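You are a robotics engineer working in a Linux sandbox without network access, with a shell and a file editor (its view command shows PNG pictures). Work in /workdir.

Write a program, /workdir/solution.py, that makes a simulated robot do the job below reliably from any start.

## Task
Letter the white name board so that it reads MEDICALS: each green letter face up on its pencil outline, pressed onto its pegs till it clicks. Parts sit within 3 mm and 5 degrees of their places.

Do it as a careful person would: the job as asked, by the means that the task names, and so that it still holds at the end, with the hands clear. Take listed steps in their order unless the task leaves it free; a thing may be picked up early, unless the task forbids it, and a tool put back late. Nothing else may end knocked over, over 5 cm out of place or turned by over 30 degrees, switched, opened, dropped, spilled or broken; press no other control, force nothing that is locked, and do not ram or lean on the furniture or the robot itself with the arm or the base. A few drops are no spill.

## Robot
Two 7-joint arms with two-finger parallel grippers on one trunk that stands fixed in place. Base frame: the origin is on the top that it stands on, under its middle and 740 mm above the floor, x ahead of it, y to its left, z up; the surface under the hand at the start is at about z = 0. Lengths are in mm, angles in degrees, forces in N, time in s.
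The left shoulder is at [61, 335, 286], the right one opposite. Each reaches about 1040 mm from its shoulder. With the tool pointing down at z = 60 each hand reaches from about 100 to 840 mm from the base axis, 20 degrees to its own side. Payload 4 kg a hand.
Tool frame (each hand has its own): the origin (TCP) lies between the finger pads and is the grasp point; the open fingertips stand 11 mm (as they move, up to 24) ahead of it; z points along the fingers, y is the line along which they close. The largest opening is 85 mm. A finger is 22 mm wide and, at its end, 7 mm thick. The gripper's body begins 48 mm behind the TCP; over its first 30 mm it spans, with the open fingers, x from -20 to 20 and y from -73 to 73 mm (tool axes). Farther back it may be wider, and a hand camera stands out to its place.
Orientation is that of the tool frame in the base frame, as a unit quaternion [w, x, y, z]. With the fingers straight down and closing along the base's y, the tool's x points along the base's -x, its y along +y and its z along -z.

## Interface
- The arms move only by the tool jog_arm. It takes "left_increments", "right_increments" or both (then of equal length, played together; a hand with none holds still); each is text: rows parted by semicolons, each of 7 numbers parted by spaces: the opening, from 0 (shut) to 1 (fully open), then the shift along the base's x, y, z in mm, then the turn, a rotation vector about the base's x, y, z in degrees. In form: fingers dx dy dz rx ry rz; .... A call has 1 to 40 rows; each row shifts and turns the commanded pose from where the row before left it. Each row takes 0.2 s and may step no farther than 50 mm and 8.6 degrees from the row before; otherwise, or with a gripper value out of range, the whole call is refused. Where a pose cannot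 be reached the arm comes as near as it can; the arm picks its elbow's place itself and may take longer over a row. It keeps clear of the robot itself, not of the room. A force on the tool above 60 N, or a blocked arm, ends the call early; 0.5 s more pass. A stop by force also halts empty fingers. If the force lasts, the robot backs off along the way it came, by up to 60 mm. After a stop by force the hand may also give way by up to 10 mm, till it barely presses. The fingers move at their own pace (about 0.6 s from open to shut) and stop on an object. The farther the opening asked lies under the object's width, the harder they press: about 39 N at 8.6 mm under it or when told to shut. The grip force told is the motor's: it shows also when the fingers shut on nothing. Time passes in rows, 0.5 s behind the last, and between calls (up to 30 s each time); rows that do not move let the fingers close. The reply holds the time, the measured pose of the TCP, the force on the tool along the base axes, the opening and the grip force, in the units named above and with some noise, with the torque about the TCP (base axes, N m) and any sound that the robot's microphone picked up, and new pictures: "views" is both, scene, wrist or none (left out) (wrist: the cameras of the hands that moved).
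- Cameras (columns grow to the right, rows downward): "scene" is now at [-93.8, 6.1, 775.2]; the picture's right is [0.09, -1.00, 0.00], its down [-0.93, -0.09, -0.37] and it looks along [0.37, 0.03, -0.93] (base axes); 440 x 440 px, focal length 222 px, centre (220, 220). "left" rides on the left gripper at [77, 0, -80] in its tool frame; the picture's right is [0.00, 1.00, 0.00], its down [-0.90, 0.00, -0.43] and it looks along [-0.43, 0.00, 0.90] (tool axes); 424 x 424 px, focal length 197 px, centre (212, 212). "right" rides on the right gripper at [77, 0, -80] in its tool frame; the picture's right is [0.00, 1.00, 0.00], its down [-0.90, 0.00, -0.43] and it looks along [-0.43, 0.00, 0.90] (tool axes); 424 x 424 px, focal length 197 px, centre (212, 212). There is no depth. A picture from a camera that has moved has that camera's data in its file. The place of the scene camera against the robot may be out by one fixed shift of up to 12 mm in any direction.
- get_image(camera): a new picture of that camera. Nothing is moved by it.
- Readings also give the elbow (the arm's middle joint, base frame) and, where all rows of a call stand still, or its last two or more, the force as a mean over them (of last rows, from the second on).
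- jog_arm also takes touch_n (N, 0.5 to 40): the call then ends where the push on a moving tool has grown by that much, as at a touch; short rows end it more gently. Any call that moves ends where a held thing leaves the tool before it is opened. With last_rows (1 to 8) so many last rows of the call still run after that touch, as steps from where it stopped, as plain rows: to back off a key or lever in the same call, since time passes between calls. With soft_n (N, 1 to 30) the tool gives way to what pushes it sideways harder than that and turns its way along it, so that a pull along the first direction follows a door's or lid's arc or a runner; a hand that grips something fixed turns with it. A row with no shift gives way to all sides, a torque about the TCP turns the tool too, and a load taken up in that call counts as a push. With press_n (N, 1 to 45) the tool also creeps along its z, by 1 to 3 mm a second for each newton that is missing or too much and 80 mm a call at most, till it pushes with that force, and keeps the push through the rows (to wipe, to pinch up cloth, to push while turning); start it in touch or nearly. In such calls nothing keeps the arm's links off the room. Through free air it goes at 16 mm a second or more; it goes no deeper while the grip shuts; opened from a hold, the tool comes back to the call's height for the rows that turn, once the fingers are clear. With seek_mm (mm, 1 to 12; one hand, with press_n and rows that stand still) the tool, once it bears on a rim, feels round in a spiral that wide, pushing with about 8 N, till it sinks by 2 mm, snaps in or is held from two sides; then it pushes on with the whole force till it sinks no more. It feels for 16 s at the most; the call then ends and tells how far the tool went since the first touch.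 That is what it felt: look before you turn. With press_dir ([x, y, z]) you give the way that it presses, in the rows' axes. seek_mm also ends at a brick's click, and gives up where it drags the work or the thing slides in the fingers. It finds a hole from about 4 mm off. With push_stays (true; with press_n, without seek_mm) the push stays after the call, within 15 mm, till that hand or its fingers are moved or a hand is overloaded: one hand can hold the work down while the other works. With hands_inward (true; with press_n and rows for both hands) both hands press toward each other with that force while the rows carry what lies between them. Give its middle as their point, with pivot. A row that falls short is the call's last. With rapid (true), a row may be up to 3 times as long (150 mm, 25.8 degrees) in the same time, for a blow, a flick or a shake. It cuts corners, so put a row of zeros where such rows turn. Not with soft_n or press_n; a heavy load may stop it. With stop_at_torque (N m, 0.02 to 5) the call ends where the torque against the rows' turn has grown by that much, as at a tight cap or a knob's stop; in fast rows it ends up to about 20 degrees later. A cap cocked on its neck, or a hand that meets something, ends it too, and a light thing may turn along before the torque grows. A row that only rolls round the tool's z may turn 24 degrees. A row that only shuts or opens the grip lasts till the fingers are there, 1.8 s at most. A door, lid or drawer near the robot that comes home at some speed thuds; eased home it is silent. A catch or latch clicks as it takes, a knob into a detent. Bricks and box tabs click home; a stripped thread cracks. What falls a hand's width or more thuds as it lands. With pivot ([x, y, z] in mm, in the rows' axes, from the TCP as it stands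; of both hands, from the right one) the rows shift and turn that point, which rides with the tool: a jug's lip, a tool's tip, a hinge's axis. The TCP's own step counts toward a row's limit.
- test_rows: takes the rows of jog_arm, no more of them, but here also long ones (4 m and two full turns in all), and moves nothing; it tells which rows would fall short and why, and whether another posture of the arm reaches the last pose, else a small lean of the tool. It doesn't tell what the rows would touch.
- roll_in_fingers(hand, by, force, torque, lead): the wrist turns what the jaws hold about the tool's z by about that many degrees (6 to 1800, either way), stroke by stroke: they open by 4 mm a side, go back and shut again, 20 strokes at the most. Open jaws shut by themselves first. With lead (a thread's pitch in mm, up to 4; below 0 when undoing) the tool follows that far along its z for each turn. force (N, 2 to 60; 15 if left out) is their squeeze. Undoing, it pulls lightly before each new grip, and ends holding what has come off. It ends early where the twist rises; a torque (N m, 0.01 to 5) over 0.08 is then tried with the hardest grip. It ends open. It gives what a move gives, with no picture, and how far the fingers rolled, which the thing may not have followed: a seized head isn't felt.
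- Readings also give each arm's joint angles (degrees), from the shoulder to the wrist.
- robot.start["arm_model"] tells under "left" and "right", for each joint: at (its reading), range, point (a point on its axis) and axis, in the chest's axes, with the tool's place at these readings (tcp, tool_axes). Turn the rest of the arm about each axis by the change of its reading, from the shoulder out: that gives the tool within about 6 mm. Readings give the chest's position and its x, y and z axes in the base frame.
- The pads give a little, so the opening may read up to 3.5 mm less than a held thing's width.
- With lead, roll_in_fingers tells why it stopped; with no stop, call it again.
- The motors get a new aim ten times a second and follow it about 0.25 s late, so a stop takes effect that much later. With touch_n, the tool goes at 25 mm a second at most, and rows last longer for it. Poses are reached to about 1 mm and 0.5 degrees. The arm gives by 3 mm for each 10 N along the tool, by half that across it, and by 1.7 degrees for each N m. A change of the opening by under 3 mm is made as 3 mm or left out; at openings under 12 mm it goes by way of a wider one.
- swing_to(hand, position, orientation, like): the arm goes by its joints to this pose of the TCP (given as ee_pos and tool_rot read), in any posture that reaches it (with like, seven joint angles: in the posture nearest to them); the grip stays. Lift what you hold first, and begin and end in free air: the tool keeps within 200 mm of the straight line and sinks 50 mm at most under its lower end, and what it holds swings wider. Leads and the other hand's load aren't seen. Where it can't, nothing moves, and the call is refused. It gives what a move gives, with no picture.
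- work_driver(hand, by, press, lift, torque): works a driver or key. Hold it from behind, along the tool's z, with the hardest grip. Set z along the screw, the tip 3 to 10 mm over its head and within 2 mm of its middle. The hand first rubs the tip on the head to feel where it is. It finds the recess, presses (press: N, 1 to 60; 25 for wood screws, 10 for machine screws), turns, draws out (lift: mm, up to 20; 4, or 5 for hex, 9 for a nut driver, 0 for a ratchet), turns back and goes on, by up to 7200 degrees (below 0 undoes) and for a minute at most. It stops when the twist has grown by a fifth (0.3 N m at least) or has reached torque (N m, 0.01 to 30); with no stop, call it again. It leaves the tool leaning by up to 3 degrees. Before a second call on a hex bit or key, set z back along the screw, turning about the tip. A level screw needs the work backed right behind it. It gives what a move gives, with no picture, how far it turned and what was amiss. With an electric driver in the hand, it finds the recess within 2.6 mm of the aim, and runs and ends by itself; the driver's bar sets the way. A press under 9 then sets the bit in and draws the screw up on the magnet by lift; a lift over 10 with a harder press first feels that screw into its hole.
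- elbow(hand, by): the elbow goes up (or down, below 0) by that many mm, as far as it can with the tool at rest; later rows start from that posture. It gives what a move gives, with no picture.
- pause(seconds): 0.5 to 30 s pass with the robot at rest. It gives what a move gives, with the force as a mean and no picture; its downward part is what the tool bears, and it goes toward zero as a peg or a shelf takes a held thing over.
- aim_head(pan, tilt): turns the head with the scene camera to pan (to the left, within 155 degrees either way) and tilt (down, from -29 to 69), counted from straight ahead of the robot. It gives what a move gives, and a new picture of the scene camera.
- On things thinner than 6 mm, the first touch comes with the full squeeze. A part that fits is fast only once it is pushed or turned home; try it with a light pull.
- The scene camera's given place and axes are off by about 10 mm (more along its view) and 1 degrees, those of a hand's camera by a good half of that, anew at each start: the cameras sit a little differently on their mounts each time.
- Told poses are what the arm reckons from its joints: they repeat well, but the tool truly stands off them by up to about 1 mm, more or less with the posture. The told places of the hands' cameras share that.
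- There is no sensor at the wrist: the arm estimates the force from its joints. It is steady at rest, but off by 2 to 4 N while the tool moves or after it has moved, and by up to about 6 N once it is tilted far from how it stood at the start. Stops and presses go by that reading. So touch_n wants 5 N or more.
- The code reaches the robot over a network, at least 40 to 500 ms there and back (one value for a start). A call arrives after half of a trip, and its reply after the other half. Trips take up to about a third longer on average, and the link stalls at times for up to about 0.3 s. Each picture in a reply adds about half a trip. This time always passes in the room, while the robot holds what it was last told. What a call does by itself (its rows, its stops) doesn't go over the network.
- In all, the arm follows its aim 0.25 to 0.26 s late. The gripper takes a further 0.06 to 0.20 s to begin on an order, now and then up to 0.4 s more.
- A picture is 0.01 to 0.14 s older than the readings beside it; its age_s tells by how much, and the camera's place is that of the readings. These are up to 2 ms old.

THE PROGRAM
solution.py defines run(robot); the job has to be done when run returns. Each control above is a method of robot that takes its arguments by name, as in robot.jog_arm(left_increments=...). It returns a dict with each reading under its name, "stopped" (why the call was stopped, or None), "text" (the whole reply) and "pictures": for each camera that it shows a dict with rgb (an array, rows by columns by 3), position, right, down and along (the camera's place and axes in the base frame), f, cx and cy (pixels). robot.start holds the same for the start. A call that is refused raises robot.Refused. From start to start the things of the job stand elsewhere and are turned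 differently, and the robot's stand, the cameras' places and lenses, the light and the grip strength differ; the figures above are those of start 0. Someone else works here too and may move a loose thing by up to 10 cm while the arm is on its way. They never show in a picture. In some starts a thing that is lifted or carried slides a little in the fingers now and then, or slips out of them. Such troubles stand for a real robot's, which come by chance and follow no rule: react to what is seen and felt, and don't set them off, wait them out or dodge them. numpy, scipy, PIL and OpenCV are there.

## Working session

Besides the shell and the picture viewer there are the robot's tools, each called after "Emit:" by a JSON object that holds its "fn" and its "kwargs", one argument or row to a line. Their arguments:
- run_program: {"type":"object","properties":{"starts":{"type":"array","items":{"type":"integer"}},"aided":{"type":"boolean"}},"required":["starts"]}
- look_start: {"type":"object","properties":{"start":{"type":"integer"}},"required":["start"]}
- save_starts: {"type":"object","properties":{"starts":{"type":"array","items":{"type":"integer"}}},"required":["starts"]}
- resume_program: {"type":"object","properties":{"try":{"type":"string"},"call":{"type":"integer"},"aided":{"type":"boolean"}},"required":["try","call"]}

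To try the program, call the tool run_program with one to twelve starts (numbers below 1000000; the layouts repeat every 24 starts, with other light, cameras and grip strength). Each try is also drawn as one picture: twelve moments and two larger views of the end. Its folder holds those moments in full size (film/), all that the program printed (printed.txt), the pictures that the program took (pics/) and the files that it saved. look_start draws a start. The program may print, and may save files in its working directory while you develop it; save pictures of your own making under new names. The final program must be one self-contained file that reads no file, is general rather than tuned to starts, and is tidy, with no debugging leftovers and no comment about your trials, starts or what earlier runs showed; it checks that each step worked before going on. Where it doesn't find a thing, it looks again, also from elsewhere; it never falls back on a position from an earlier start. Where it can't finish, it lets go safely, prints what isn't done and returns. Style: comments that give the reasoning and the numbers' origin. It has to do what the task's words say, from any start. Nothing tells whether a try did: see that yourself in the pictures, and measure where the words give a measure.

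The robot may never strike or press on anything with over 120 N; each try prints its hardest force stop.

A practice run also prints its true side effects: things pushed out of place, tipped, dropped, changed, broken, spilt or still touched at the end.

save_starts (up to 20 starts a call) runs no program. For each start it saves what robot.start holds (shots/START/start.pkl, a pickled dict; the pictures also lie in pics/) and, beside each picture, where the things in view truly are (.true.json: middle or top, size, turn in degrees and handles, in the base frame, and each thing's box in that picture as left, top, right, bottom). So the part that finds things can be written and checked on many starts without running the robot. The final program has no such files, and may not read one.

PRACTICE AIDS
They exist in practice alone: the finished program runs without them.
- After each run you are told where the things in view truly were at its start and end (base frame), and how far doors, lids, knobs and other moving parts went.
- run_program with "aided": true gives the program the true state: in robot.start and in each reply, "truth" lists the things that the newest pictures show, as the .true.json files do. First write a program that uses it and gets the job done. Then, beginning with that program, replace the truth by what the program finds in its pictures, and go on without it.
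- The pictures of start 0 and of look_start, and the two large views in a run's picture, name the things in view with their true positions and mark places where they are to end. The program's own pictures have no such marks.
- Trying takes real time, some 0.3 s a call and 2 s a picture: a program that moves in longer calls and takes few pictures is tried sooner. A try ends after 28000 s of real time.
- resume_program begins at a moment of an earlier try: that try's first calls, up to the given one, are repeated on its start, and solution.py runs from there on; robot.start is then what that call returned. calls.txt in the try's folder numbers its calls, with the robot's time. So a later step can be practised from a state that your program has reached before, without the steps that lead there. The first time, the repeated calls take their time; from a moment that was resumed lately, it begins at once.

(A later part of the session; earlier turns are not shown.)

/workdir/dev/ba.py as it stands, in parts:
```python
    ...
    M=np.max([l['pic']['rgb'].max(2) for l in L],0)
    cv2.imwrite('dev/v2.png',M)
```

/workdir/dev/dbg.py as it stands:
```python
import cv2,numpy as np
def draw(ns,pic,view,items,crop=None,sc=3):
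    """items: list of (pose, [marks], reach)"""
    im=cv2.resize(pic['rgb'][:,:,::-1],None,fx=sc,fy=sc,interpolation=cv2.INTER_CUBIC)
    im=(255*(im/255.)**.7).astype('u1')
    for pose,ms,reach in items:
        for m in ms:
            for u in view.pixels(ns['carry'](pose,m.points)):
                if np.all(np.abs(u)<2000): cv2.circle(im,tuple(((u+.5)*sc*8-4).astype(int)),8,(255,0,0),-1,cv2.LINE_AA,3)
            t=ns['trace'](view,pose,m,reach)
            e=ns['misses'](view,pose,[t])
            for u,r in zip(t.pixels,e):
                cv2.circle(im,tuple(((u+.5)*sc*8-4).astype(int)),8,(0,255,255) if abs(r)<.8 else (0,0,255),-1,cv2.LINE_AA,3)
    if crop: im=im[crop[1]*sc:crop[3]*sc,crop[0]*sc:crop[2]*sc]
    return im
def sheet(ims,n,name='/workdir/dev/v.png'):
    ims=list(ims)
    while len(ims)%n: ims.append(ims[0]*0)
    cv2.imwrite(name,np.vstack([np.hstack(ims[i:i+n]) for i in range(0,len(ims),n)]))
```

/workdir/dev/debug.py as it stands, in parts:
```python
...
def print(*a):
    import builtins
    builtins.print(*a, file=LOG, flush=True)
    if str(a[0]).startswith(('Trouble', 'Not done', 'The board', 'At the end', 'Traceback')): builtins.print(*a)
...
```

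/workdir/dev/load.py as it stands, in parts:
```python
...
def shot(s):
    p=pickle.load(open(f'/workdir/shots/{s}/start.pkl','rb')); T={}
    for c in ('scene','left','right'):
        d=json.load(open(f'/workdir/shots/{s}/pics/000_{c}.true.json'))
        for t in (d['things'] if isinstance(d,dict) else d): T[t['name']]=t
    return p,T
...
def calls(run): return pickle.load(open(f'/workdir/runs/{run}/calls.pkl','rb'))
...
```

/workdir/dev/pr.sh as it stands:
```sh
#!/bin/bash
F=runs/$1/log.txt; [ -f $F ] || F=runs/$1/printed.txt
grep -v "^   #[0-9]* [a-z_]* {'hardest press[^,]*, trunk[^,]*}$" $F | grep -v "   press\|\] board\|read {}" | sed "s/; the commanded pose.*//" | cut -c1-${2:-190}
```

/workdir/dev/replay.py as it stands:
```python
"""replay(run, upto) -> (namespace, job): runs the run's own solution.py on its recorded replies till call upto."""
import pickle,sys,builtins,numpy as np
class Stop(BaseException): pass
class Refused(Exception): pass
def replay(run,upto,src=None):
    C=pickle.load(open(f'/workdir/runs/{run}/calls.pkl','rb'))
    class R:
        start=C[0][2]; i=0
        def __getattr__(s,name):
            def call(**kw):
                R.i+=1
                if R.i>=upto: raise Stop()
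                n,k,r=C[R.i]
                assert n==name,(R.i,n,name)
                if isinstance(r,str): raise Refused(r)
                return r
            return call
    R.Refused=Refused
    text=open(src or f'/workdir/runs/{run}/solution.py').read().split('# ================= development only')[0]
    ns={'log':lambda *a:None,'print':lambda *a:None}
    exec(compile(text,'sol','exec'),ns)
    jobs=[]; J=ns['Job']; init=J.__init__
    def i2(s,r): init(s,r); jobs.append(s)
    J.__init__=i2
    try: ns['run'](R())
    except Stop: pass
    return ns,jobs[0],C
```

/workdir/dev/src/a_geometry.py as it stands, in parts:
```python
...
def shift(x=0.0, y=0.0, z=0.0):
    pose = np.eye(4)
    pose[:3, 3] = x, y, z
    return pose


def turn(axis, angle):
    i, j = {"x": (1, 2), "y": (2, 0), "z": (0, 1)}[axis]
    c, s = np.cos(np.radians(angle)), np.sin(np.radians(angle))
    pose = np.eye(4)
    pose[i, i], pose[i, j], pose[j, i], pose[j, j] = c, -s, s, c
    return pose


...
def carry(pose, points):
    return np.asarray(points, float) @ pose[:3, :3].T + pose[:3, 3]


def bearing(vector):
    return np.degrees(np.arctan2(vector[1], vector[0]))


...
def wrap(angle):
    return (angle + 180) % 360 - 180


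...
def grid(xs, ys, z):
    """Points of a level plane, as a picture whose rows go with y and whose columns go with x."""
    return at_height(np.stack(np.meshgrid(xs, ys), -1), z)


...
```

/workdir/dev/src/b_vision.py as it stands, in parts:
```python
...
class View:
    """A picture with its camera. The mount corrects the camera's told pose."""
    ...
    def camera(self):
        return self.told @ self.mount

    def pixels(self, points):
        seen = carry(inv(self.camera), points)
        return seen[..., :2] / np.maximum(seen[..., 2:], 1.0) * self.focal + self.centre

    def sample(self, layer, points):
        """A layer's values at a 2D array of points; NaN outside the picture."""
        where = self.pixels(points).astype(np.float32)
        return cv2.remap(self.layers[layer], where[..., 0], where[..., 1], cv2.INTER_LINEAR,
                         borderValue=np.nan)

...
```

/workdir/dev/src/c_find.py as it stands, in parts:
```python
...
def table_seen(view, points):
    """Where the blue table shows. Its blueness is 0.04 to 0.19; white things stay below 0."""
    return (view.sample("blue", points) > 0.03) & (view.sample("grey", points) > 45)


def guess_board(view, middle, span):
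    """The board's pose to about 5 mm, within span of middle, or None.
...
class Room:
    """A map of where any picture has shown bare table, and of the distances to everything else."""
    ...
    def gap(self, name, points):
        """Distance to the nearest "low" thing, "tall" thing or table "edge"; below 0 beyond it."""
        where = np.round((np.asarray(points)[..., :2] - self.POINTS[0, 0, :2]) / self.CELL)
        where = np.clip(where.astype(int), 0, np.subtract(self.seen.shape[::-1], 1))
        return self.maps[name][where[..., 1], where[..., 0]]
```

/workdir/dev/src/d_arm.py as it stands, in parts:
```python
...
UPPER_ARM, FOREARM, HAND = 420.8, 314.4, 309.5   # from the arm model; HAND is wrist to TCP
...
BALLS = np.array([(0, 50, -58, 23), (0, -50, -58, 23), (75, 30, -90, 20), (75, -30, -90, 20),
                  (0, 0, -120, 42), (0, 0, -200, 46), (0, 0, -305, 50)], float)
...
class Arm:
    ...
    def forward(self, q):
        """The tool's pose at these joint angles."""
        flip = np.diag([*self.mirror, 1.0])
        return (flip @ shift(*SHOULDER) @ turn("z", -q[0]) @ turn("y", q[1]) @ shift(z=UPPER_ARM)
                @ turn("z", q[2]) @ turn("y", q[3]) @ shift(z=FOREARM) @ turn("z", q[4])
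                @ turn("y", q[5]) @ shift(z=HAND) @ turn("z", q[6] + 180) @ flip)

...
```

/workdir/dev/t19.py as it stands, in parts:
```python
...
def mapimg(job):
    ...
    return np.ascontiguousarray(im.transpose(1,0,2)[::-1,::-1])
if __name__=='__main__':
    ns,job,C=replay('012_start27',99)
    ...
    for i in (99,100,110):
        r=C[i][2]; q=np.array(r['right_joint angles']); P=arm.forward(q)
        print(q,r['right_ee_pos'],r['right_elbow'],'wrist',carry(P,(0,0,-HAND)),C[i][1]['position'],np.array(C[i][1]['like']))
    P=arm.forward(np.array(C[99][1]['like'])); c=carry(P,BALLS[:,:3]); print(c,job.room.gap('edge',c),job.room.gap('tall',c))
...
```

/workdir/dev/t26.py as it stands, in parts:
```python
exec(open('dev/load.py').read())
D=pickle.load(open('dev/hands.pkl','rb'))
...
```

```bash
cd /workdir; dev/pr.sh 013_start31 200 | head -14; echo; dev/pr.sh 013_start52 200 | head -14; echo;  dev/pr.sh 013_start51 230 | grep -B12 -A14 "Trouble" | head -90; grep -n "aim_head\|get_image" runs/013_start31/calls.txt | head -6;  grep -n "aim_head\|get_image" runs/013_start37/calls.txt | head -6
```

```text
[5 t18] leads [[316.0, -345.0], [437.0, -270.0], [604.0, -249.0], [373.0, -185.0], [371.0, -93.0], [456.0, -79.0], [347.0, -6.0], [397.0, 113.0], [338.0, 252.0], [439.0, -221.0], [194.0, -664.0]]
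[7 t23] BOARD None
Trouble: the hand camera doesn't find the board
[13 t35] leads [[316.0, -346.0], [437.0, -269.0], [604.0, -249.0], [373.0, -185.0], [371.0, -94.0], [456.0, -78.0], [346.0, -6.0], [397.0, 113.0], [337.0, 252.0], [439.0, -221.0], [193.0, -664.0], [20
[15 t40] BOARD None
Trouble: the hand camera doesn't find the board
[21 t52] leads [[316.0, -345.0], [437.0, -270.0], [605.0, -251.0], [374.0, -186.0], [371.0, -93.0], [456.0, -79.0], [347.0, -7.0], [397.0, 114.0], [338.0, 252.0], [439.0, -221.0], [195.0, -664.0], [20
[23 t58] BOARD None
Trouble: the hand camera doesn't find the board
[29 t69] leads [[316.0, -346.0], [437.0, -269.0], [604.0, -250.0], [373.0, -185.0], [371.0, -93.0], [456.0, -79.0], [346.0, -6.0], [397.0, 114.0], [337.0, 252.0], [439.0, -221.0], [195.0, -664.0], [20
[31 t74] BOARD [ 9.73  9.82  2.13 -0.36  0.27 -1.09]
[33 t80] BOARD [ 6.55  4.11  2.15 -0.39 -0.08 -0.01]
[35 t86] BOARD None
Trouble: the hand camera doesn't find the board

[5 t18] leads [[227.0, -566.0], [390.0, -294.0], [464.0, -238.0], [366.0, -180.0], [499.0, -146.0], [606.0, -131.0], [400.0, 46.0], [424.0, 223.0], [401.0, 319.0], [153.0, 342.0]]
[7 t22] BOARD [ 7.8   5.88 -4.9  -0.04 -0.06  0.27]
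[9 t27] BOARD [-4.76  2.29 -4.94 -0.   -0.03 -0.02]
[11 t34] BOARD [ 3.39 -8.19 -5.42 -0.13 -0.06  0.  ]
[11 t34] calibrated right [-1.57  6.25 -2.57 -0.02 -0.31  0.41] [222.9   17.92  18.    -0.    -0.   -93.25] 0.23272183805834942
[11 t34] read {'A': ([400.4, 42.7, 0.0], 0)}
[13 t40] section -1.72
[13 t40] side holes 0.21 0.42 267
[13 t40] read {'I': ([459.6, -254.3, 6.2], 90), 'E': ([361.5, -183.8, 0.0], 0), 'M': ([496.1, -154.4, 0.0], 0)}
[13 t40] PLAN I right 0.0 Grip(x=0, y=0, heading=0, width=54, pressing=inf) False tilt 60
[16 t44] section -1.96
[16 t44] side holes 0.43 0.82 180
[16 t44] read {'I': ([464.7, -239.5, 6.2], 90)}
[16 t44] hover I [   5.09   14.83    0.      0.     -0.   -179.36]

[115 t252] miss C [-0.09  0.72 -0.15  0.17 -0.04  0.13]
[117 t257] touch C [-0.31  0.28  1.35 -0.17  0.04 -0.13] 3.8
   #121 jog_arm {'heard': 'snap'}
[125 t268] lies C 0.99 [ 0.02  0.    0.05 -0.01 -0.    0.02]
[125 t268] PLAN I left 1.68 Grip(x=0, y=0, heading=0, width=54, pressing=inf) False tilt 60
[129 t280] section -1.41
[129 t280] side holes 0.9 0.95 179
[129 t280] read {'I': ([567.6, -188.6, 6.2], 90)}
[129 t280] hover I [-14.28  -4.83   0.     0.    -0.   180.  ]
[129 t280] PLAN I right 1.39 Grip(x=0, y=0, heading=0, width=54, pressing=inf) False tilt 60
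   #131 swing_to {'stopped': 'stopped (right hand): the force on the tool passed its limit at 60 N (the readings are from after the stop)
   POSTURE [ 14.9  58.9  -0.5  38.9   4.  107.1   6.8] [ 18.32  69.5    0.    33.08   4.3  107.11   8.42]
Trouble: the right hand didn't get where it was sent
[134 t294] section -1.44
[134 t294] side holes -0.11 -0.0 226
[134 t294] read {'E': ([464.6, -206.8, 0.0], 0), 'I': ([565.9, -188.7, 6.2], 90)}
[134 t294] PLAN E right 0.23 Grip(x=-2, y=0, heading=180, width=54, pressing=0) True tilt 0
[137 t298] section -2.13
[137 t298] side holes 0.2 0.16 167
[137 t298] read {'E': ([464.5, -207.0, 0.0], 0), 'I': ([566.0, -188.6, 6.2], 90)}
[137 t298] hover E [-0.09 -0.18  0.    0.    0.   -0.11]
[139 t304] grip E 54.1 54
[142 t309] hand E 0.98 0.98 0.76 [-0.07 -0.29 -0.21  0.28 -0.46 -0.12]
[142 t309] miss E [ -1.25  -0.28 -43.72  -0.63  -0.37   0.2 ]
[144 t312] BOARD None
[146 t317] hand E 0.99 0.98 0.89 [-0.26  0.04 -0.21 -0.15 -0.12  0.08]
[146 t317] miss E [  -0.22    0.28 -199.31   -0.12    0.25    0.11]
[148 t326] BOARD None
[150 t331] hand E 0.98 0.98 0.85 [-0.02 -0.21 -0.13  0.03 -0.03  0.03]
[150 t331] miss E [  -0.37   -0.14 -199.6    -0.13   -0.26    0.07]
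[152 t340] BOARD None
Trouble: the E doesn't come to rest over its pegs
[154 t347] spot [425.   0.   0.] -80.00000000000003
[156 t350] hand E 0.89 0.98 1.00 [ 0.39 -0.27  0.47 -0.04  0.21  0.  ]
   #159 jog_arm {'stopped': 'touch', 'hardest press of base, trunk or arm so far': '54 N'}
[159 t357] down [ 0.43 -0.25  0.27 -0.11  0.13 -0.03]
[161 t360] PLAN E left 0.79 Grip(x=-2, y=0, heading=0, width=54, pressing=0) True tilt 0
[165 t370] read {'E': ([425.2, -1.1, 0.0], 0)}
[165 t370] hover E [ 0.19 -1.14  0.    0.    0.    0.27]
[167 t376] grip E 54.1 54
[170 t380] hand E 0.89 0.97 0.60 [-1.06 -0.3  -0.4   0.51 -0.52  0.2 ]
[170 t380] miss E [  1.    -1.6  -43.64   0.66   0.41   0.06]
[172 t383] hand E 0.92 0.97 0.80 [-0.16 -0.41 -0.55 -0.28 -0.01  0.08]
[172 t383] miss E [-0.25 -0.53  0.51  0.15 -0.01 -0.03]
   #174 jog_arm {'stopped': 'touch', 'hardest press of base, trunk or arm so far': '54 N'}
[174 t388] touch E [ 0.25  0.13  0.79 -0.23 -0.07  0.03] 1.2
3:3 17.5 s aim_head
4:4 18.0 s get_image
5:5 18.5 s get_image
7:7 23.3 s get_image
9:9 30.7 s aim_head
10:10 32.9 s aim_head
3:3 17.6 s aim_head
4:4 17.9 s get_image
5:5 18.3 s get_image
6:6 20.4 s aim_head
7:7 22.5 s aim_head
8:8 24.2 s aim_head
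```

```bash
cd /workdir && cat > dev/pics2.py <<'EOF'
import sys,pickle,cv2,numpy as np
sys.path.insert(0,'/workdir/dev')
from dbg import sheet
ims=[];cache={}
for a in sys.argv[1:]:
    run,i=a.split(':'); i=int(i)
    if run not in cache: cache[run]=pickle.load(open('runs/'+run+'/calls.pkl','rb'))
    for cam,pic in cache[run][i][2]['pictures'].items():
        im=cv2.resize(pic['rgb'][:,:,::-1],(600,600),interpolation=cv2.INTER_CUBIC)
        cv2.putText(im,f'{a} {cam}',(5,20),0,.6,(0,255,255),2); ims.append(im)
sheet(ims,min(len(ims),3 if len(ims)!=4 else 2))
EOF
python3 dev/pics2.py 013_start31:3 013_start31:7 013_start31:35 013_start37:3 013_start51:144 013_start51:146; dev/pr.sh 013_start52 200 | grep -B8 -A6 Trouble; grep "#131" runs/013_start51/log.txt
```

```text
[109 t218] PLAN S left 0.69 Grip(x=0, y=0, heading=0, width=54, pressing=0) True tilt 0
[112 t227] read {'S': ([405.8, 315.5, 0.0], 0)}
[112 t227] hover S [0.2  0.04 0.   0.   0.   0.  ]
[114 t233] grip S 53.7 54
[117 t240] hand S 0.97 0.97 0.98 [ 0.25  0.25  0.52  0.08 -0.2   0.2 ]
[117 t240] miss S [ -0.41   0.17 -44.25  -0.03  -0.06  -0.18]
[119 t243] BOARD None
[121 t248] BOARD None
Trouble: the hand camera doesn't find the board
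[122 t251] spot [375. -25.   0.] -100.0
[124 t254] hand S 0.94 0.97 1.00 [-0.48  0.13 -0.7  -0.06  0.04  0.11]
[127 t260] down [ 0.32 -0.28 -0.03  0.01 -0.01  0.17]
[135 t273] leads [[228.0, -564.0], [390.0, -295.0], [463.0, -238.0], [606.0, -131.0], [375.0, -22.0], [153.0, 342.0], [228.0, 170.0], [220.0, 20.0], [212.0, -130.0]]
[142 t290] calibrated left [-3.43  1.58  5.32  0.05 -0.51 -0.43] [224.11  19.12  18.    -0.    -0.   -93.  ] 0.2637575755358919
[142 t290] read {'S': ([375.7, -26.0, 0.0], 0)}
   #131 swing_to {'stopped': 'stopped (right hand): the force on the tool passed its limit at 60 N (the readings are from after the stop); the commanded pose is now the measured one', 'hardest press of base, trunk or arm so far': '54 N'}
```

View /workdir/dev/v.png

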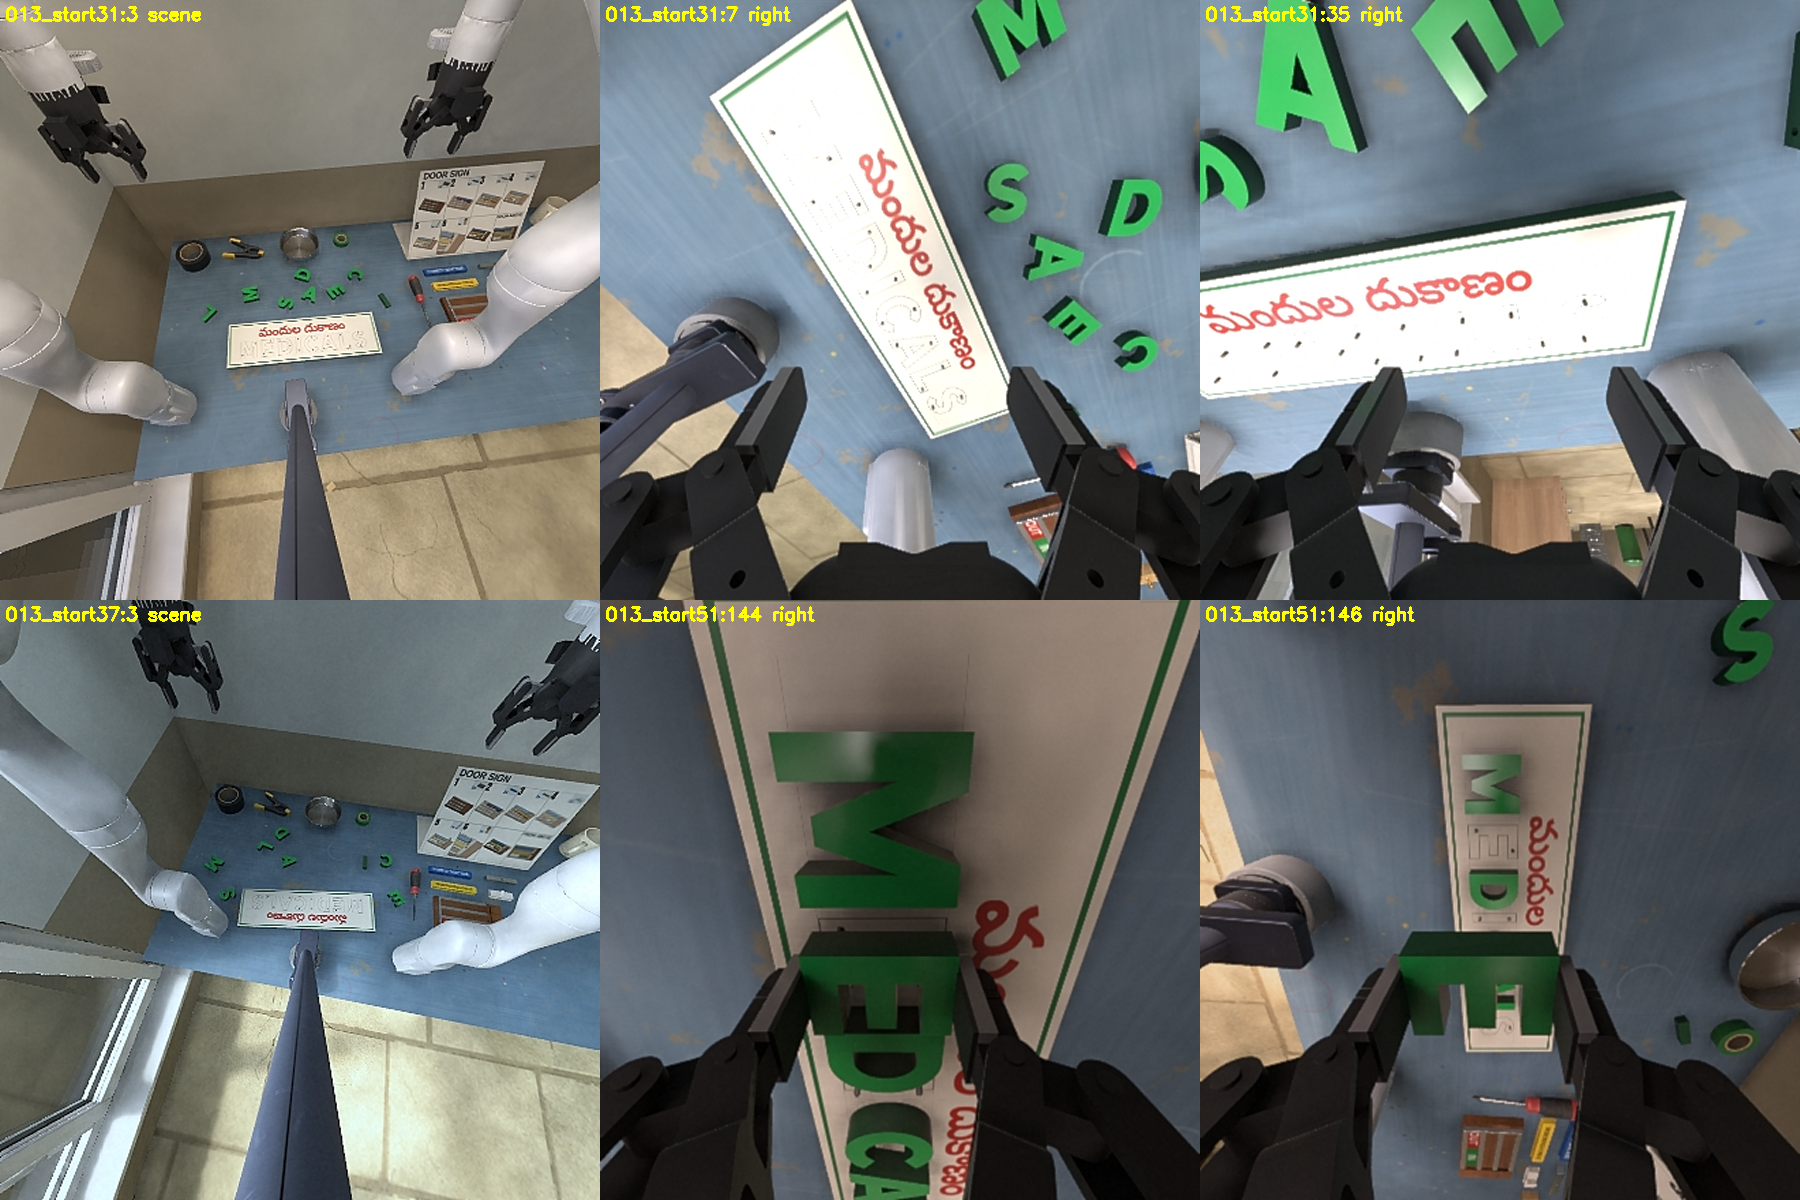

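```bash
cd /workdir && cat > dev/t27.py <<'EOF'
exec(open('dev/t19.py').read().split("if __name__")[0])
ns,job,C=replay('013_start51',131)
arm=job.arms[1]
r=C[131][2]; q=np.array(r['right_joint angles']); P=arm.forward(q)
print(r['text'][:600]); print(q,r['right_ee_pos'],r['right_elbow'],'wrist',carry(P,(0,0,-HAND)))
c=carry(P,BALLS[:,:3]); print(np.c_[c,job.room.gap('edge',c),job.room.gap('tall',c)])
P=arm.forward(np.array(C[131][1]['like'])); c=carry(P,BALLS[:,:3]); print(np.c_[c,job.room.gap('edge',c),job.room.gap('tall',c)])
a=mapimg(job)
C2=calls('013_start52')
ims=[cv2.resize(a,(880,600))]+[cv2.resize(list(C2[i][2]['pictures'].values())[0]['rgb'][:,:,::-1],(600,600)) for i in (119,121)]
cv2.imwrite('dev/v.png',np.hstack(ims))
EOF
python3 dev/t27.py
```

```text
t: 288.5
left_ee_pos: [419.7, 330.0, 470.5]
left_tool_rot: [0.0, 1.0, 0.001, 0.0]
left_contact_force: [0.7, 0.0, -1.0]
left_moment: [-0.1, 0.33, -0.17]
left_grip_width: 65.3
left_finger_force: 0.0
left_joint angles: [0.9, 7.5, 1.4, 68.3, -0.3, 104.2, 0.4]
left_elbow: [115.0, 335.0, 703.0]
right_ee_pos: [587.3, -206.8, 180.5]
right_tool_rot: [0.046, 0.959, 0.183, -0.212]
right_contact_force: [1.4, 0.2, 1.2]
right_moment: [-0.08, 0.04, -0.05]
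right_grip_width: 59.7
right_finger_force: 0.1
right_joint angles: [14.9, 58.9, -0.5, 38.9, 4.0, 107.1, 6.8]
right_elbow: [410.0, -243.0, 502.9]
the right 
[ 14.9  58.9  -0.5  38.9   4.  107.1   6.8] [587.3, -206.8, 180.5] [410.0, -243.0, 502.9] wrist [ 708.77 -155.59  460.69]
[[ 629.21 -244.2   233.6   170.    170.  ]
 [ 591.97 -151.4   232.46  215.91  210.  ]
 [ 697.4  -195.32  230.48  100.    100.  ]
 [ 675.05 -139.64  229.8   127.88  120.  ]
 [ 634.79 -187.4   289.16  170.    170.  ]
 [ 666.02 -173.97  361.57  131.97  130.  ]
 [ 707.02 -156.35  456.62   93.94   90.  ]]
[[ 635.36 -210.62  147.08  160.    160.  ]
 [ 590.63 -121.18  147.08  220.    210.  ]
 [ 698.82 -156.53  137.29  103.94  100.  ]
 [ 671.98 -102.86  137.29  140.    130.  ]
 [ 640.72 -152.03  200.77  165.91  160.  ]
 [ 676.5  -134.15  270.06  129.84  120.  ]
 [ 723.46 -110.67  360.99   90.     80.  ]]
```

View /workdir/dev/v.png

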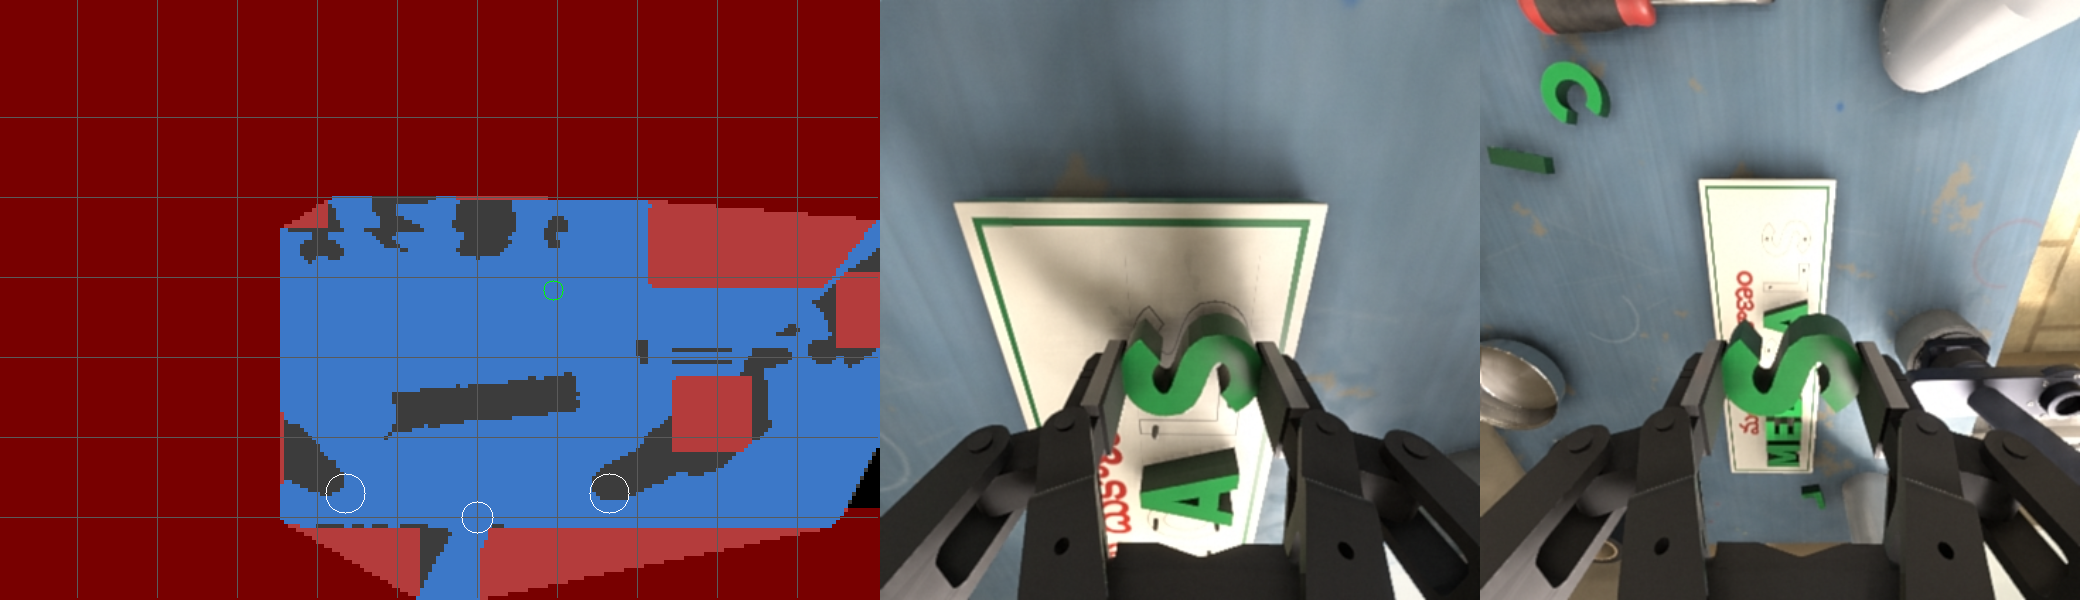

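Emit:
{"fn": "save_starts", "kwargs": {
  "starts": [1000,1001,1002,1003,1004,1005,1006,1007,1008,1009,1010,1011,1012,1013,1014,1015,1016,1017,1018,1019]
}}

```text
shots/1000: start.pkl, pics/000_scene.true.json, pics/000_right.true.json, pics/000_left.true.json
shots/1001: start.pkl, pics/000_scene.true.json, pics/000_right.true.json, pics/000_left.true.json
shots/1002: start.pkl, pics/000_scene.true.json, pics/000_right.true.json, pics/000_left.true.json
shots/1003: start.pkl, pics/000_scene.true.json, pics/000_right.true.json, pics/000_left.true.json
shots/1004: start.pkl, pics/000_scene.true.json, pics/000_right.true.json, pics/000_left.true.json
shots/1005: start.pkl, pics/000_scene.true.json, pics/000_right.true.json, pics/000_left.true.json
shots/1006: start.pkl, pics/000_scene.true.json, pics/000_right.true.json, pics/000_left.true.json
shots/1007: start.pkl, pics/000_scene.true.json, pics/000_right.true.json, pics/000_left.true.json
shots/1008: start.pkl, pics/000_scene.true.json, pics/000_right.true.json, pics/000_left.true.json
shots/1009: start.pkl, pics/000_scene.true.json, pics/000_right.true.json, pics/000_left.true.json
shots/1010: start.pkl, pics/000_scene.true.json, pics/000_right.true.json, pics/000_left.true.json
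shots/1011: start.pkl, pics/000_scene.true.json, pics/000_right.true.json, pics/000_left.true.json
shots/1012: start.pkl, pics/000_scene.true.json, pics/000_right.true.json, pics/000_left.true.json
shots/1013: start.pkl, pics/000_scene.true.json, pics/000_right.true.json, pics/000_left.true.json
shots/1014: start.pkl, pics/000_scene.true.json, pics/000_right.true.json, pics/000_left.true.json
shots/1015: start.pkl, pics/000_scene.true.json, pics/000_right.true.json, pics/000_left.true.json
shots/1016: start.pkl, pics/000_scene.true.json, pics/000_right.true.json, pics/000_left.true.json
shots/1017: start.pkl, pics/000_scene.true.json, pics/000_right.true.json, pics/000_left.true.json
shots/1018: start.pkl, pics/000_scene.true.json, pics/000_right.true.json, pics/000_left.true.json
shots/1019: start.pkl, pics/000_scene.true.json, pics/000_right.true.json, pics/000_left.true.json
```

Emit:
{"fn": "save_starts", "kwargs": {
  "starts": [1020,1021,1022,1023,1024,1025,1026,1027,1028,1029,1030,1031,1032,1033,1034,1035,1036,1037,1038,1039]
}}

```text
shots/1020: start.pkl, pics/000_scene.true.json, pics/000_right.true.json, pics/000_left.true.json
shots/1021: start.pkl, pics/000_scene.true.json, pics/000_right.true.json, pics/000_left.true.json
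shots/1022: start.pkl, pics/000_scene.true.json, pics/000_right.true.json, pics/000_left.true.json
shots/1023: start.pkl, pics/000_scene.true.json, pics/000_right.true.json, pics/000_left.true.json
shots/1024: start.pkl, pics/000_scene.true.json, pics/000_right.true.json, pics/000_left.true.json
shots/1025: start.pkl, pics/000_scene.true.json, pics/000_right.true.json, pics/000_left.true.json
shots/1026: start.pkl, pics/000_scene.true.json, pics/000_right.true.json, pics/000_left.true.json
shots/1027: start.pkl, pics/000_scene.true.json, pics/000_right.true.json, pics/000_left.true.json
shots/1028: start.pkl, pics/000_scene.true.json, pics/000_right.true.json, pics/000_left.true.json
shots/1029: start.pkl, pics/000_scene.true.json, pics/000_right.true.json, pics/000_left.true.json
shots/1030: start.pkl, pics/000_scene.true.json, pics/000_right.true.json, pics/000_left.true.json
shots/1031: start.pkl, pics/000_scene.true.json, pics/000_right.true.json, pics/000_left.true.json
shots/1032: start.pkl, pics/000_scene.true.json, pics/000_right.true.json, pics/000_left.true.json
shots/1033: start.pkl, pics/000_scene.true.json, pics/000_right.true.json, pics/000_left.true.json
shots/1034: start.pkl, pics/000_scene.true.json, pics/000_right.true.json, pics/000_left.true.json
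shots/1035: start.pkl, pics/000_scene.true.json, pics/000_right.true.json, pics/000_left.true.json
shots/1036: start.pkl, pics/000_scene.true.json, pics/000_right.true.json, pics/000_left.true.json
shots/1037: start.pkl, pics/000_scene.true.json, pics/000_right.true.json, pics/000_left.true.json
shots/1038: start.pkl, pics/000_scene.true.json, pics/000_right.true.json, pics/000_left.true.json
shots/1039: start.pkl, pics/000_scene.true.json, pics/000_right.true.json, pics/000_left.true.json
```

Emit:
{"fn": "save_starts", "kwargs": {
  "starts": [1040,1041,1042,1043,1044,1045,1046,1047,1048,1049,1050,1051,1052,1053,1054,1055,1056,1057,1058,1059]
}}

```text
shots/1040: start.pkl, pics/000_scene.true.json, pics/000_right.true.json, pics/000_left.true.json
shots/1041: start.pkl, pics/000_scene.true.json, pics/000_right.true.json, pics/000_left.true.json
shots/1042: start.pkl, pics/000_scene.true.json, pics/000_right.true.json, pics/000_left.true.json
shots/1043: start.pkl, pics/000_scene.true.json, pics/000_right.true.json, pics/000_left.true.json
shots/1044: start.pkl, pics/000_scene.true.json, pics/000_right.true.json, pics/000_left.true.json
shots/1045: start.pkl, pics/000_scene.true.json, pics/000_right.true.json, pics/000_left.true.json
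shots/1046: start.pkl, pics/000_scene.true.json, pics/000_right.true.json, pics/000_left.true.json
shots/1047: start.pkl, pics/000_scene.true.json, pics/000_right.true.json, pics/000_left.true.json
shots/1048: start.pkl, pics/000_scene.true.json, pics/000_right.true.json, pics/000_left.true.json
shots/1049: start.pkl, pics/000_scene.true.json, pics/000_right.true.json, pics/000_left.true.json
shots/1050: start.pkl, pics/000_scene.true.json, pics/000_right.true.json, pics/000_left.true.json
shots/1051: start.pkl, pics/000_scene.true.json, pics/000_right.true.json, pics/000_left.true.json
shots/1052: start.pkl, pics/000_scene.true.json, pics/000_right.true.json, pics/000_left.true.json
shots/1053: start.pkl, pics/000_scene.true.json, pics/000_right.true.json, pics/000_left.true.json
shots/1054: start.pkl, pics/000_scene.true.json, pics/000_right.true.json, pics/000_left.true.json
shots/1055: start.pkl, pics/000_scene.true.json, pics/000_right.true.json, pics/000_left.true.json
shots/1056: start.pkl, pics/000_scene.true.json, pics/000_right.true.json, pics/000_left.true.json
shots/1057: start.pkl, pics/000_scene.true.json, pics/000_right.true.json, pics/000_left.true.json
shots/1058: start.pkl, pics/000_scene.true.json, pics/000_right.true.json, pics/000_left.true.json
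shots/1059: start.pkl, pics/000_scene.true.json, pics/000_right.true.json, pics/000_left.true.json
```

Emit:
{"fn": "save_starts", "kwargs": {
  "starts": [1060,1061,1062,1063,1064,1065,1066,1067,1068,1069,1070,1071,1072,1073,1074,1075,1076,1077,1078,1079]
}}

```text
shots/1060: start.pkl, pics/000_scene.true.json, pics/000_right.true.json, pics/000_left.true.json
shots/1061: start.pkl, pics/000_scene.true.json, pics/000_right.true.json, pics/000_left.true.json
shots/1062: start.pkl, pics/000_scene.true.json, pics/000_right.true.json, pics/000_left.true.json
shots/1063: start.pkl, pics/000_scene.true.json, pics/000_right.true.json, pics/000_left.true.json
shots/1064: start.pkl, pics/000_scene.true.json, pics/000_right.true.json, pics/000_left.true.json
shots/1065: start.pkl, pics/000_scene.true.json, pics/000_right.true.json, pics/000_left.true.json
shots/1066: start.pkl, pics/000_scene.true.json, pics/000_right.true.json, pics/000_left.true.json
shots/1067: start.pkl, pics/000_scene.true.json, pics/000_right.true.json, pics/000_left.true.json
shots/1068: start.pkl, pics/000_scene.true.json, pics/000_right.true.json, pics/000_left.true.json
shots/1069: start.pkl, pics/000_scene.true.json, pics/000_right.true.json, pics/000_left.true.json
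shots/1070: start.pkl, pics/000_scene.true.json, pics/000_right.true.json, pics/000_left.true.json
shots/1071: start.pkl, pics/000_scene.true.json, pics/000_right.true.json, pics/000_left.true.json
shots/1072: start.pkl, pics/000_scene.true.json, pics/000_right.true.json, pics/000_left.true.json
shots/1073: start.pkl, pics/000_scene.true.json, pics/000_right.true.json, pics/000_left.true.json
shots/1074: start.pkl, pics/000_scene.true.json, pics/000_right.true.json, pics/000_left.true.json
shots/1075: start.pkl, pics/000_scene.true.json, pics/000_right.true.json, pics/000_left.true.json
shots/1076: start.pkl, pics/000_scene.true.json, pics/000_right.true.json, pics/000_left.true.json
shots/1077: start.pkl, pics/000_scene.true.json, pics/000_right.true.json, pics/000_left.true.json
shots/1078: start.pkl, pics/000_scene.true.json, pics/000_right.true.json, pics/000_left.true.json
shots/1079: start.pkl, pics/000_scene.true.json, pics/000_right.true.json, pics/000_left.true.json
```

```bash
cd /workdir && cat > dev/t28.py <<'EOF'
exec(open('dev/load.py').read())
rows=[]
for s in list(range(24))+list(range(1000,1080)):
    p,T=shot(s)
    b=T['name board']; B=shift(*b['centre'][:2],18)@turn('z',b['yaw'])
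    for cam,pic in p['pictures'].items():
        v=View(pic); rgb=pic['rgb'].astype('f4')
        v.layers.update(R=rgb[...,0].copy(),G=rgb[...,1].copy(),B=rgb[...,2].copy())
        eye=v.camera[:3,3]
        P=Room.POINTS; tr=(norm(P-eye,axis=-1)<(1.5 if cam=='scene' else 2.3)*eye[2])
        if cam!='scene': tr&=v.pixels(P)[...,1]<v.centre[1]
        bl=v.sample('blue',P); gr=v.sample('grey',P)
        ok=tr&np.isfinite(bl)&(gr>45)
        bp=carry(B,grid(np.arange(-210,211,6.),np.arange(-50,0,5.),0))
        bb=v.sample('blue',bp); bg=v.sample('grey',bp); m=np.isfinite(bb)&(bg>110)
        if cam!='scene': m&=v.pixels(bp)[...,1]<v.centre[1]
        rows.append((s,cam,np.percentile(bl[ok],[50,75,90,97]),np.median(bb[m]) if m.sum()>30 else np.nan,np.median(bg[m]) if m.sum()>30 else np.nan))
for cam in ('scene','left','right'):
    R=[r for r in rows if r[1]==cam]
    A=np.array([[r[0],*r[2],r[3],r[4]] for r in R])
    print(cam,'p90',np.percentile(A[:,3],[0,5,50,95,100]).round(3),'board',np.nanpercentile(A[:,5],[0,5,50,95,100]).round(3),'p90-board',np.nanpercentile(A[:,3]-A[:,5],[0,5,50,95,100]).round(3),'boardgrey',np.nanpercentile(A[:,6],[0,5,50,95,100]))
    np.set_printoptions(precision=3)
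    print(A[np.argsort(A[:,3])][[0,1,2,-3,-2,-1]])
EOF
python3 dev/t28.py
cat > dev/t29.py <<'EOF'
exec(open('dev/load.py').read())
C=calls('013_start51'); ims=[]
pics=[(0,c,p) for c,p in C[0][2]['pictures'].items()]+[(i,c,p) for i in (3,4,5) for c,p in C[i][2]['pictures'].items()]
for i,c,p in pics:
    v=View(p); im=p['rgb'][:,:,::-1].copy(); m=(v.layers['blue']>.03)&(v.layers['grey']>45)
    im[m]=(im[m]*.6+np.array((0,0,100))).astype('u1')
    for x in (700,750,800):
        for u in v.pixels(grid([x],np.arange(-600,600,20.),0).reshape(-1,3)):
            if np.abs(u).max()<1000: cv2.circle(im,tuple(u.round().astype(int)),1,(0,255,255),-1)
    im=cv2.resize(im,(620,620)); cv2.putText(im,f'{i} {c}',(5,20),0,.6,(0,255,255),2); ims.append(im)
sheet(ims,3)
EOF
python3 dev/t29.py
```

```text
scene p90 [0.05 0.11 0.15 0.2  0.23] board [-0.1  -0.08 -0.04 -0.    0.03] p90-board [0.12 0.16 0.2  0.22 0.23] boardgrey [162.17 177.57 214.66 250.01 254.5 ]
[[1040.      -0.086    0.038    0.052    0.061   -0.067  239.395]
 [1033.      -0.02     0.09     0.1      0.108   -0.097  209.066]
 [1061.      -0.014    0.089    0.102    0.118   -0.097  187.994]
 [1064.       0.055    0.204    0.215    0.226    0.021  243.475]
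 [1019.       0.125    0.19     0.224    0.25    -0.005  180.535]
 [1030.       0.108    0.222    0.234    0.245    0.026  199.827]]
left p90 [0.065 0.108 0.146 0.197 0.231] board [-0.111 -0.068 -0.019  0.003  0.011] p90-board [0.102 0.13  0.178 0.202 0.206] boardgrey [193.286 203.274 237.438 254.108 254.667]
[[  23.       0.046    0.057    0.065    0.093   -0.111  225.204]
 [1061.       0.081    0.09     0.097    0.107      nan      nan]
 [   8.       0.076    0.093    0.101    0.11    -0.001  254.083]
 [1064.       0.184    0.196    0.203    0.209    0.     254.438]
 [1059.       0.189    0.196    0.204    0.218    0.009  246.247]
 [1015.       0.212    0.222    0.231    0.242      nan      nan]]
right p90 [0.042 0.094 0.15  0.214 0.247] board [-0.106 -0.071 -0.018  0.017  0.023] p90-board [0.115 0.147 0.189 0.207 0.214] boardgrey [187.835 200.483 233.074 254.484 254.76 ]
[[1011.       0.024    0.033    0.042    0.058      nan      nan]
 [   3.       0.045    0.07     0.082    0.108   -0.106  227.702]
 [1016.       0.047    0.066    0.087    0.108      nan      nan]
 [1044.       0.205    0.217    0.225    0.236    0.023  224.385]
 [1059.       0.206    0.218    0.227    0.251    0.022  196.284]
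 [1064.       0.203    0.237    0.247    0.26       nan      nan]]
```

View /workdir/dev/v.png

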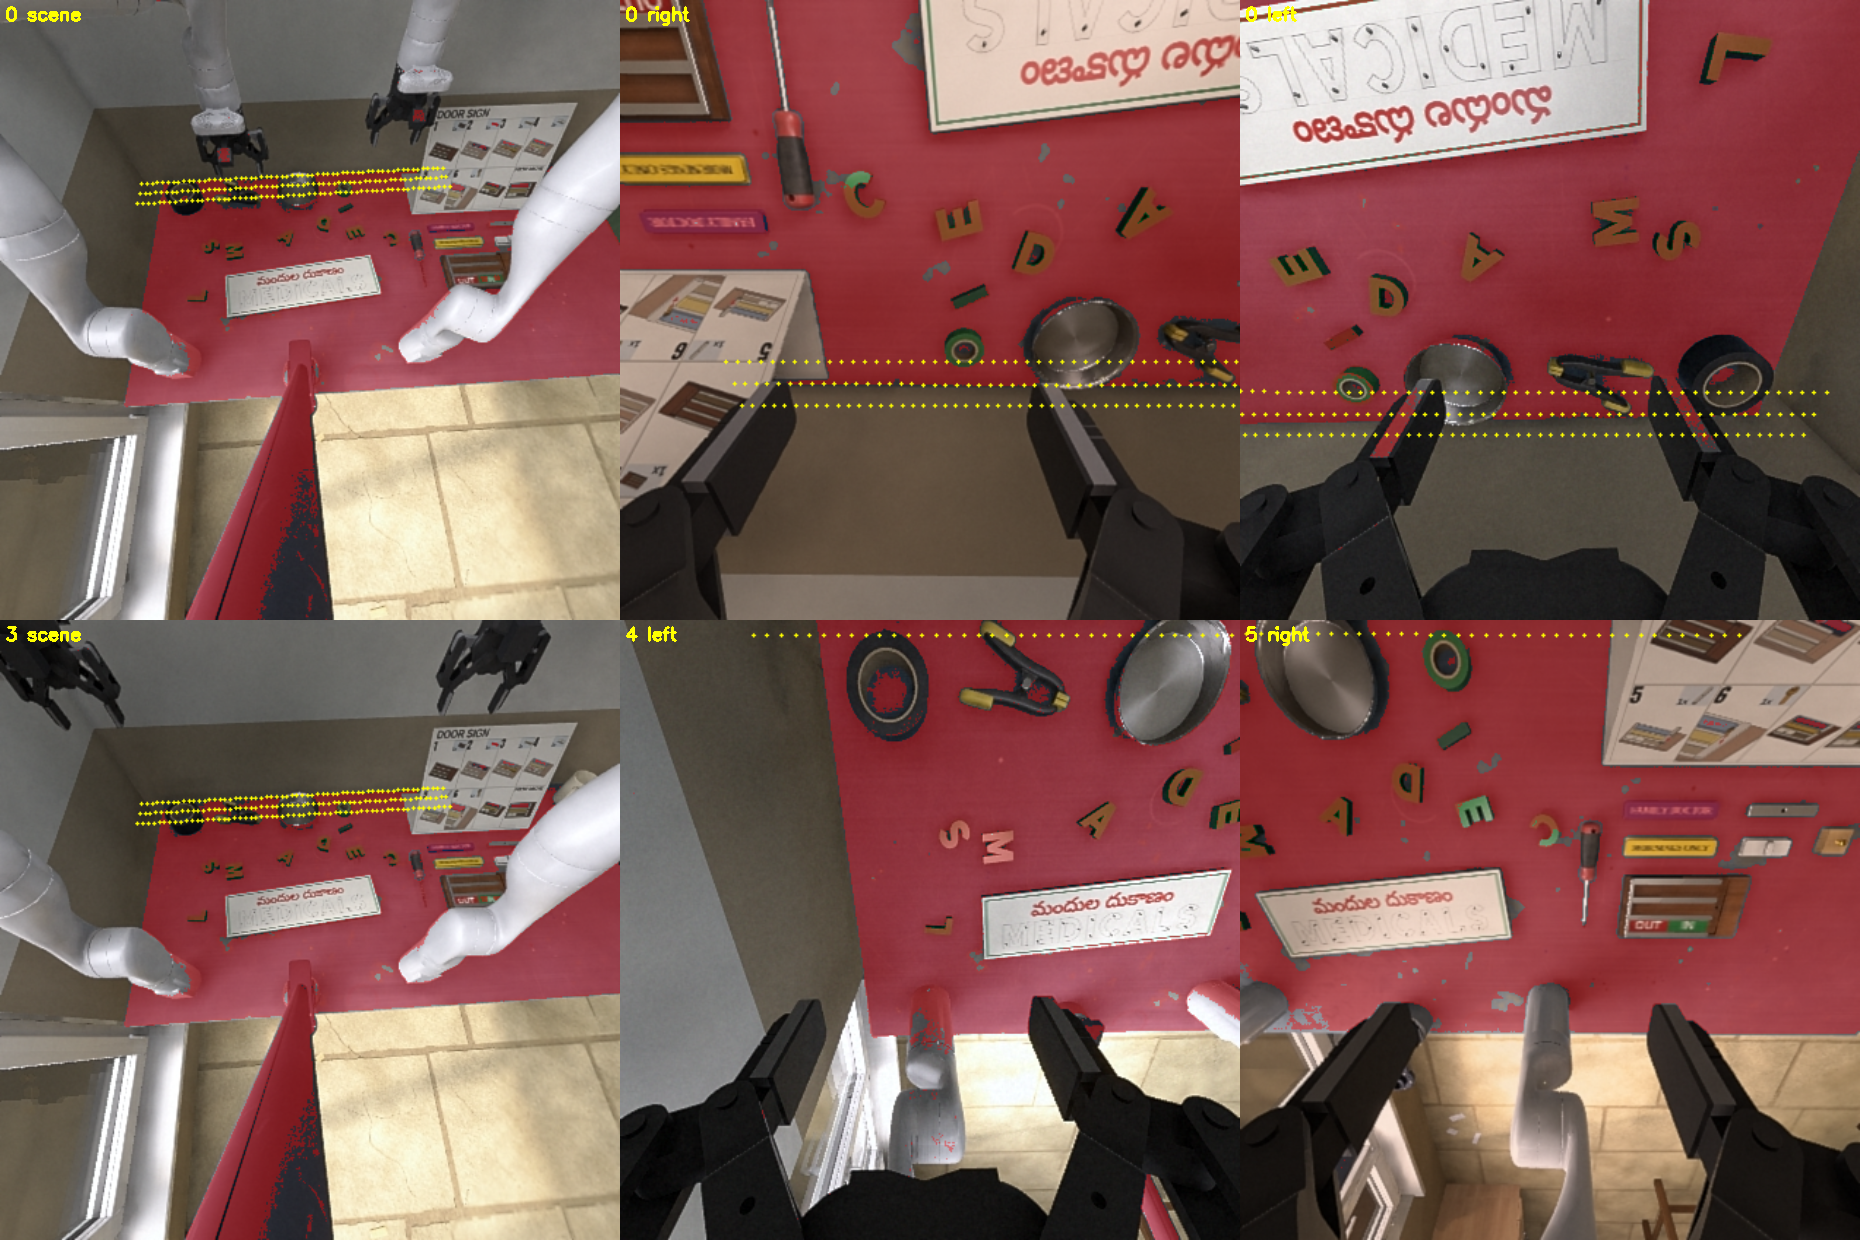

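```bash
cd /workdir && python3 - <<'EOF'
def edit(p,pairs):
    s=open(p).read()
    for old,new in pairs:
        assert s.count(old)==1,(p,s.count(old),old)
        s=s.replace(old,new)
    open(p,'w').write(s)
edit('dev/src/c_find.py',[
('''    """Where the blue table shows. Its blueness is 0.04 to 0.19; white things stay below 0."""
    return (view.sample("blue", points) > 0.03) & (view.sample("grey", points) > 45)
''','''    """Where the blue table shows, among points of which it takes up a good part.

    Cameras have a colour cast, so the table is its own measure: white and grey things are less
    blue by 0.1 at least, and white ones are nearly twice as bright.
    """
    blue, grey = view.sample("blue", points), view.sample("grey", points)
    lit = grey > 45
    if not lit.any():
        return lit
    bluish = lit & (blue > np.percentile(blue[lit], 90) - 0.08)
    return bluish & (grey < 1.6 * np.median(grey[bluish]))
''')])
EOF
cat > dev/t30.py <<'EOF'
exec(open('dev/load.py').read())
ims=[]; bad=[]
S=list(range(24))+list(range(1000,1080))
for s in S:
    p,T=shot(s); b=T['name board']
    v=View(p['pictures']['scene'])
    g=guess_board(v,(450,100),650)
    e=(999,999) if g is None else (norm(g[:2,3]-b['centre'][:2]),abs(wrap(bearing(g[:,0])-b['yaw'])))
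    if e[0]>35 or e[1]>6: print(s,np.round(e))
    bad.append(e)
    m=table_seen(v,Room.POINTS); rgb=p['pictures']['scene']['rgb']
    u=v.pixels(Room.POINTS).astype('f4'); im=cv2.remap(rgb[:,:,::-1],u[...,0],u[...,1],cv2.INTER_LINEAR)
    im[m]=(im[m]*.5+(0,0,120)).astype('u1'); im=np.ascontiguousarray(im.transpose(1,0,2)[::-1,::-1]); cv2.putText(im,str(s),(2,14),0,.45,(0,255,255),1); ims.append(im)
print(np.percentile(np.array(bad),[50,90,95],axis=0))
sheet(ims[:56],8); sheet(ims[56:],8,'dev/v2.png')
EOF
time python3 dev/t30.py
```

```text
10 [40.  0.]
[[14.23  1.  ]
 [24.16  2.  ]
 [28.29  3.  ]]
real	0m39.072s
user	0m38.034s
sys	0m1.023s
```

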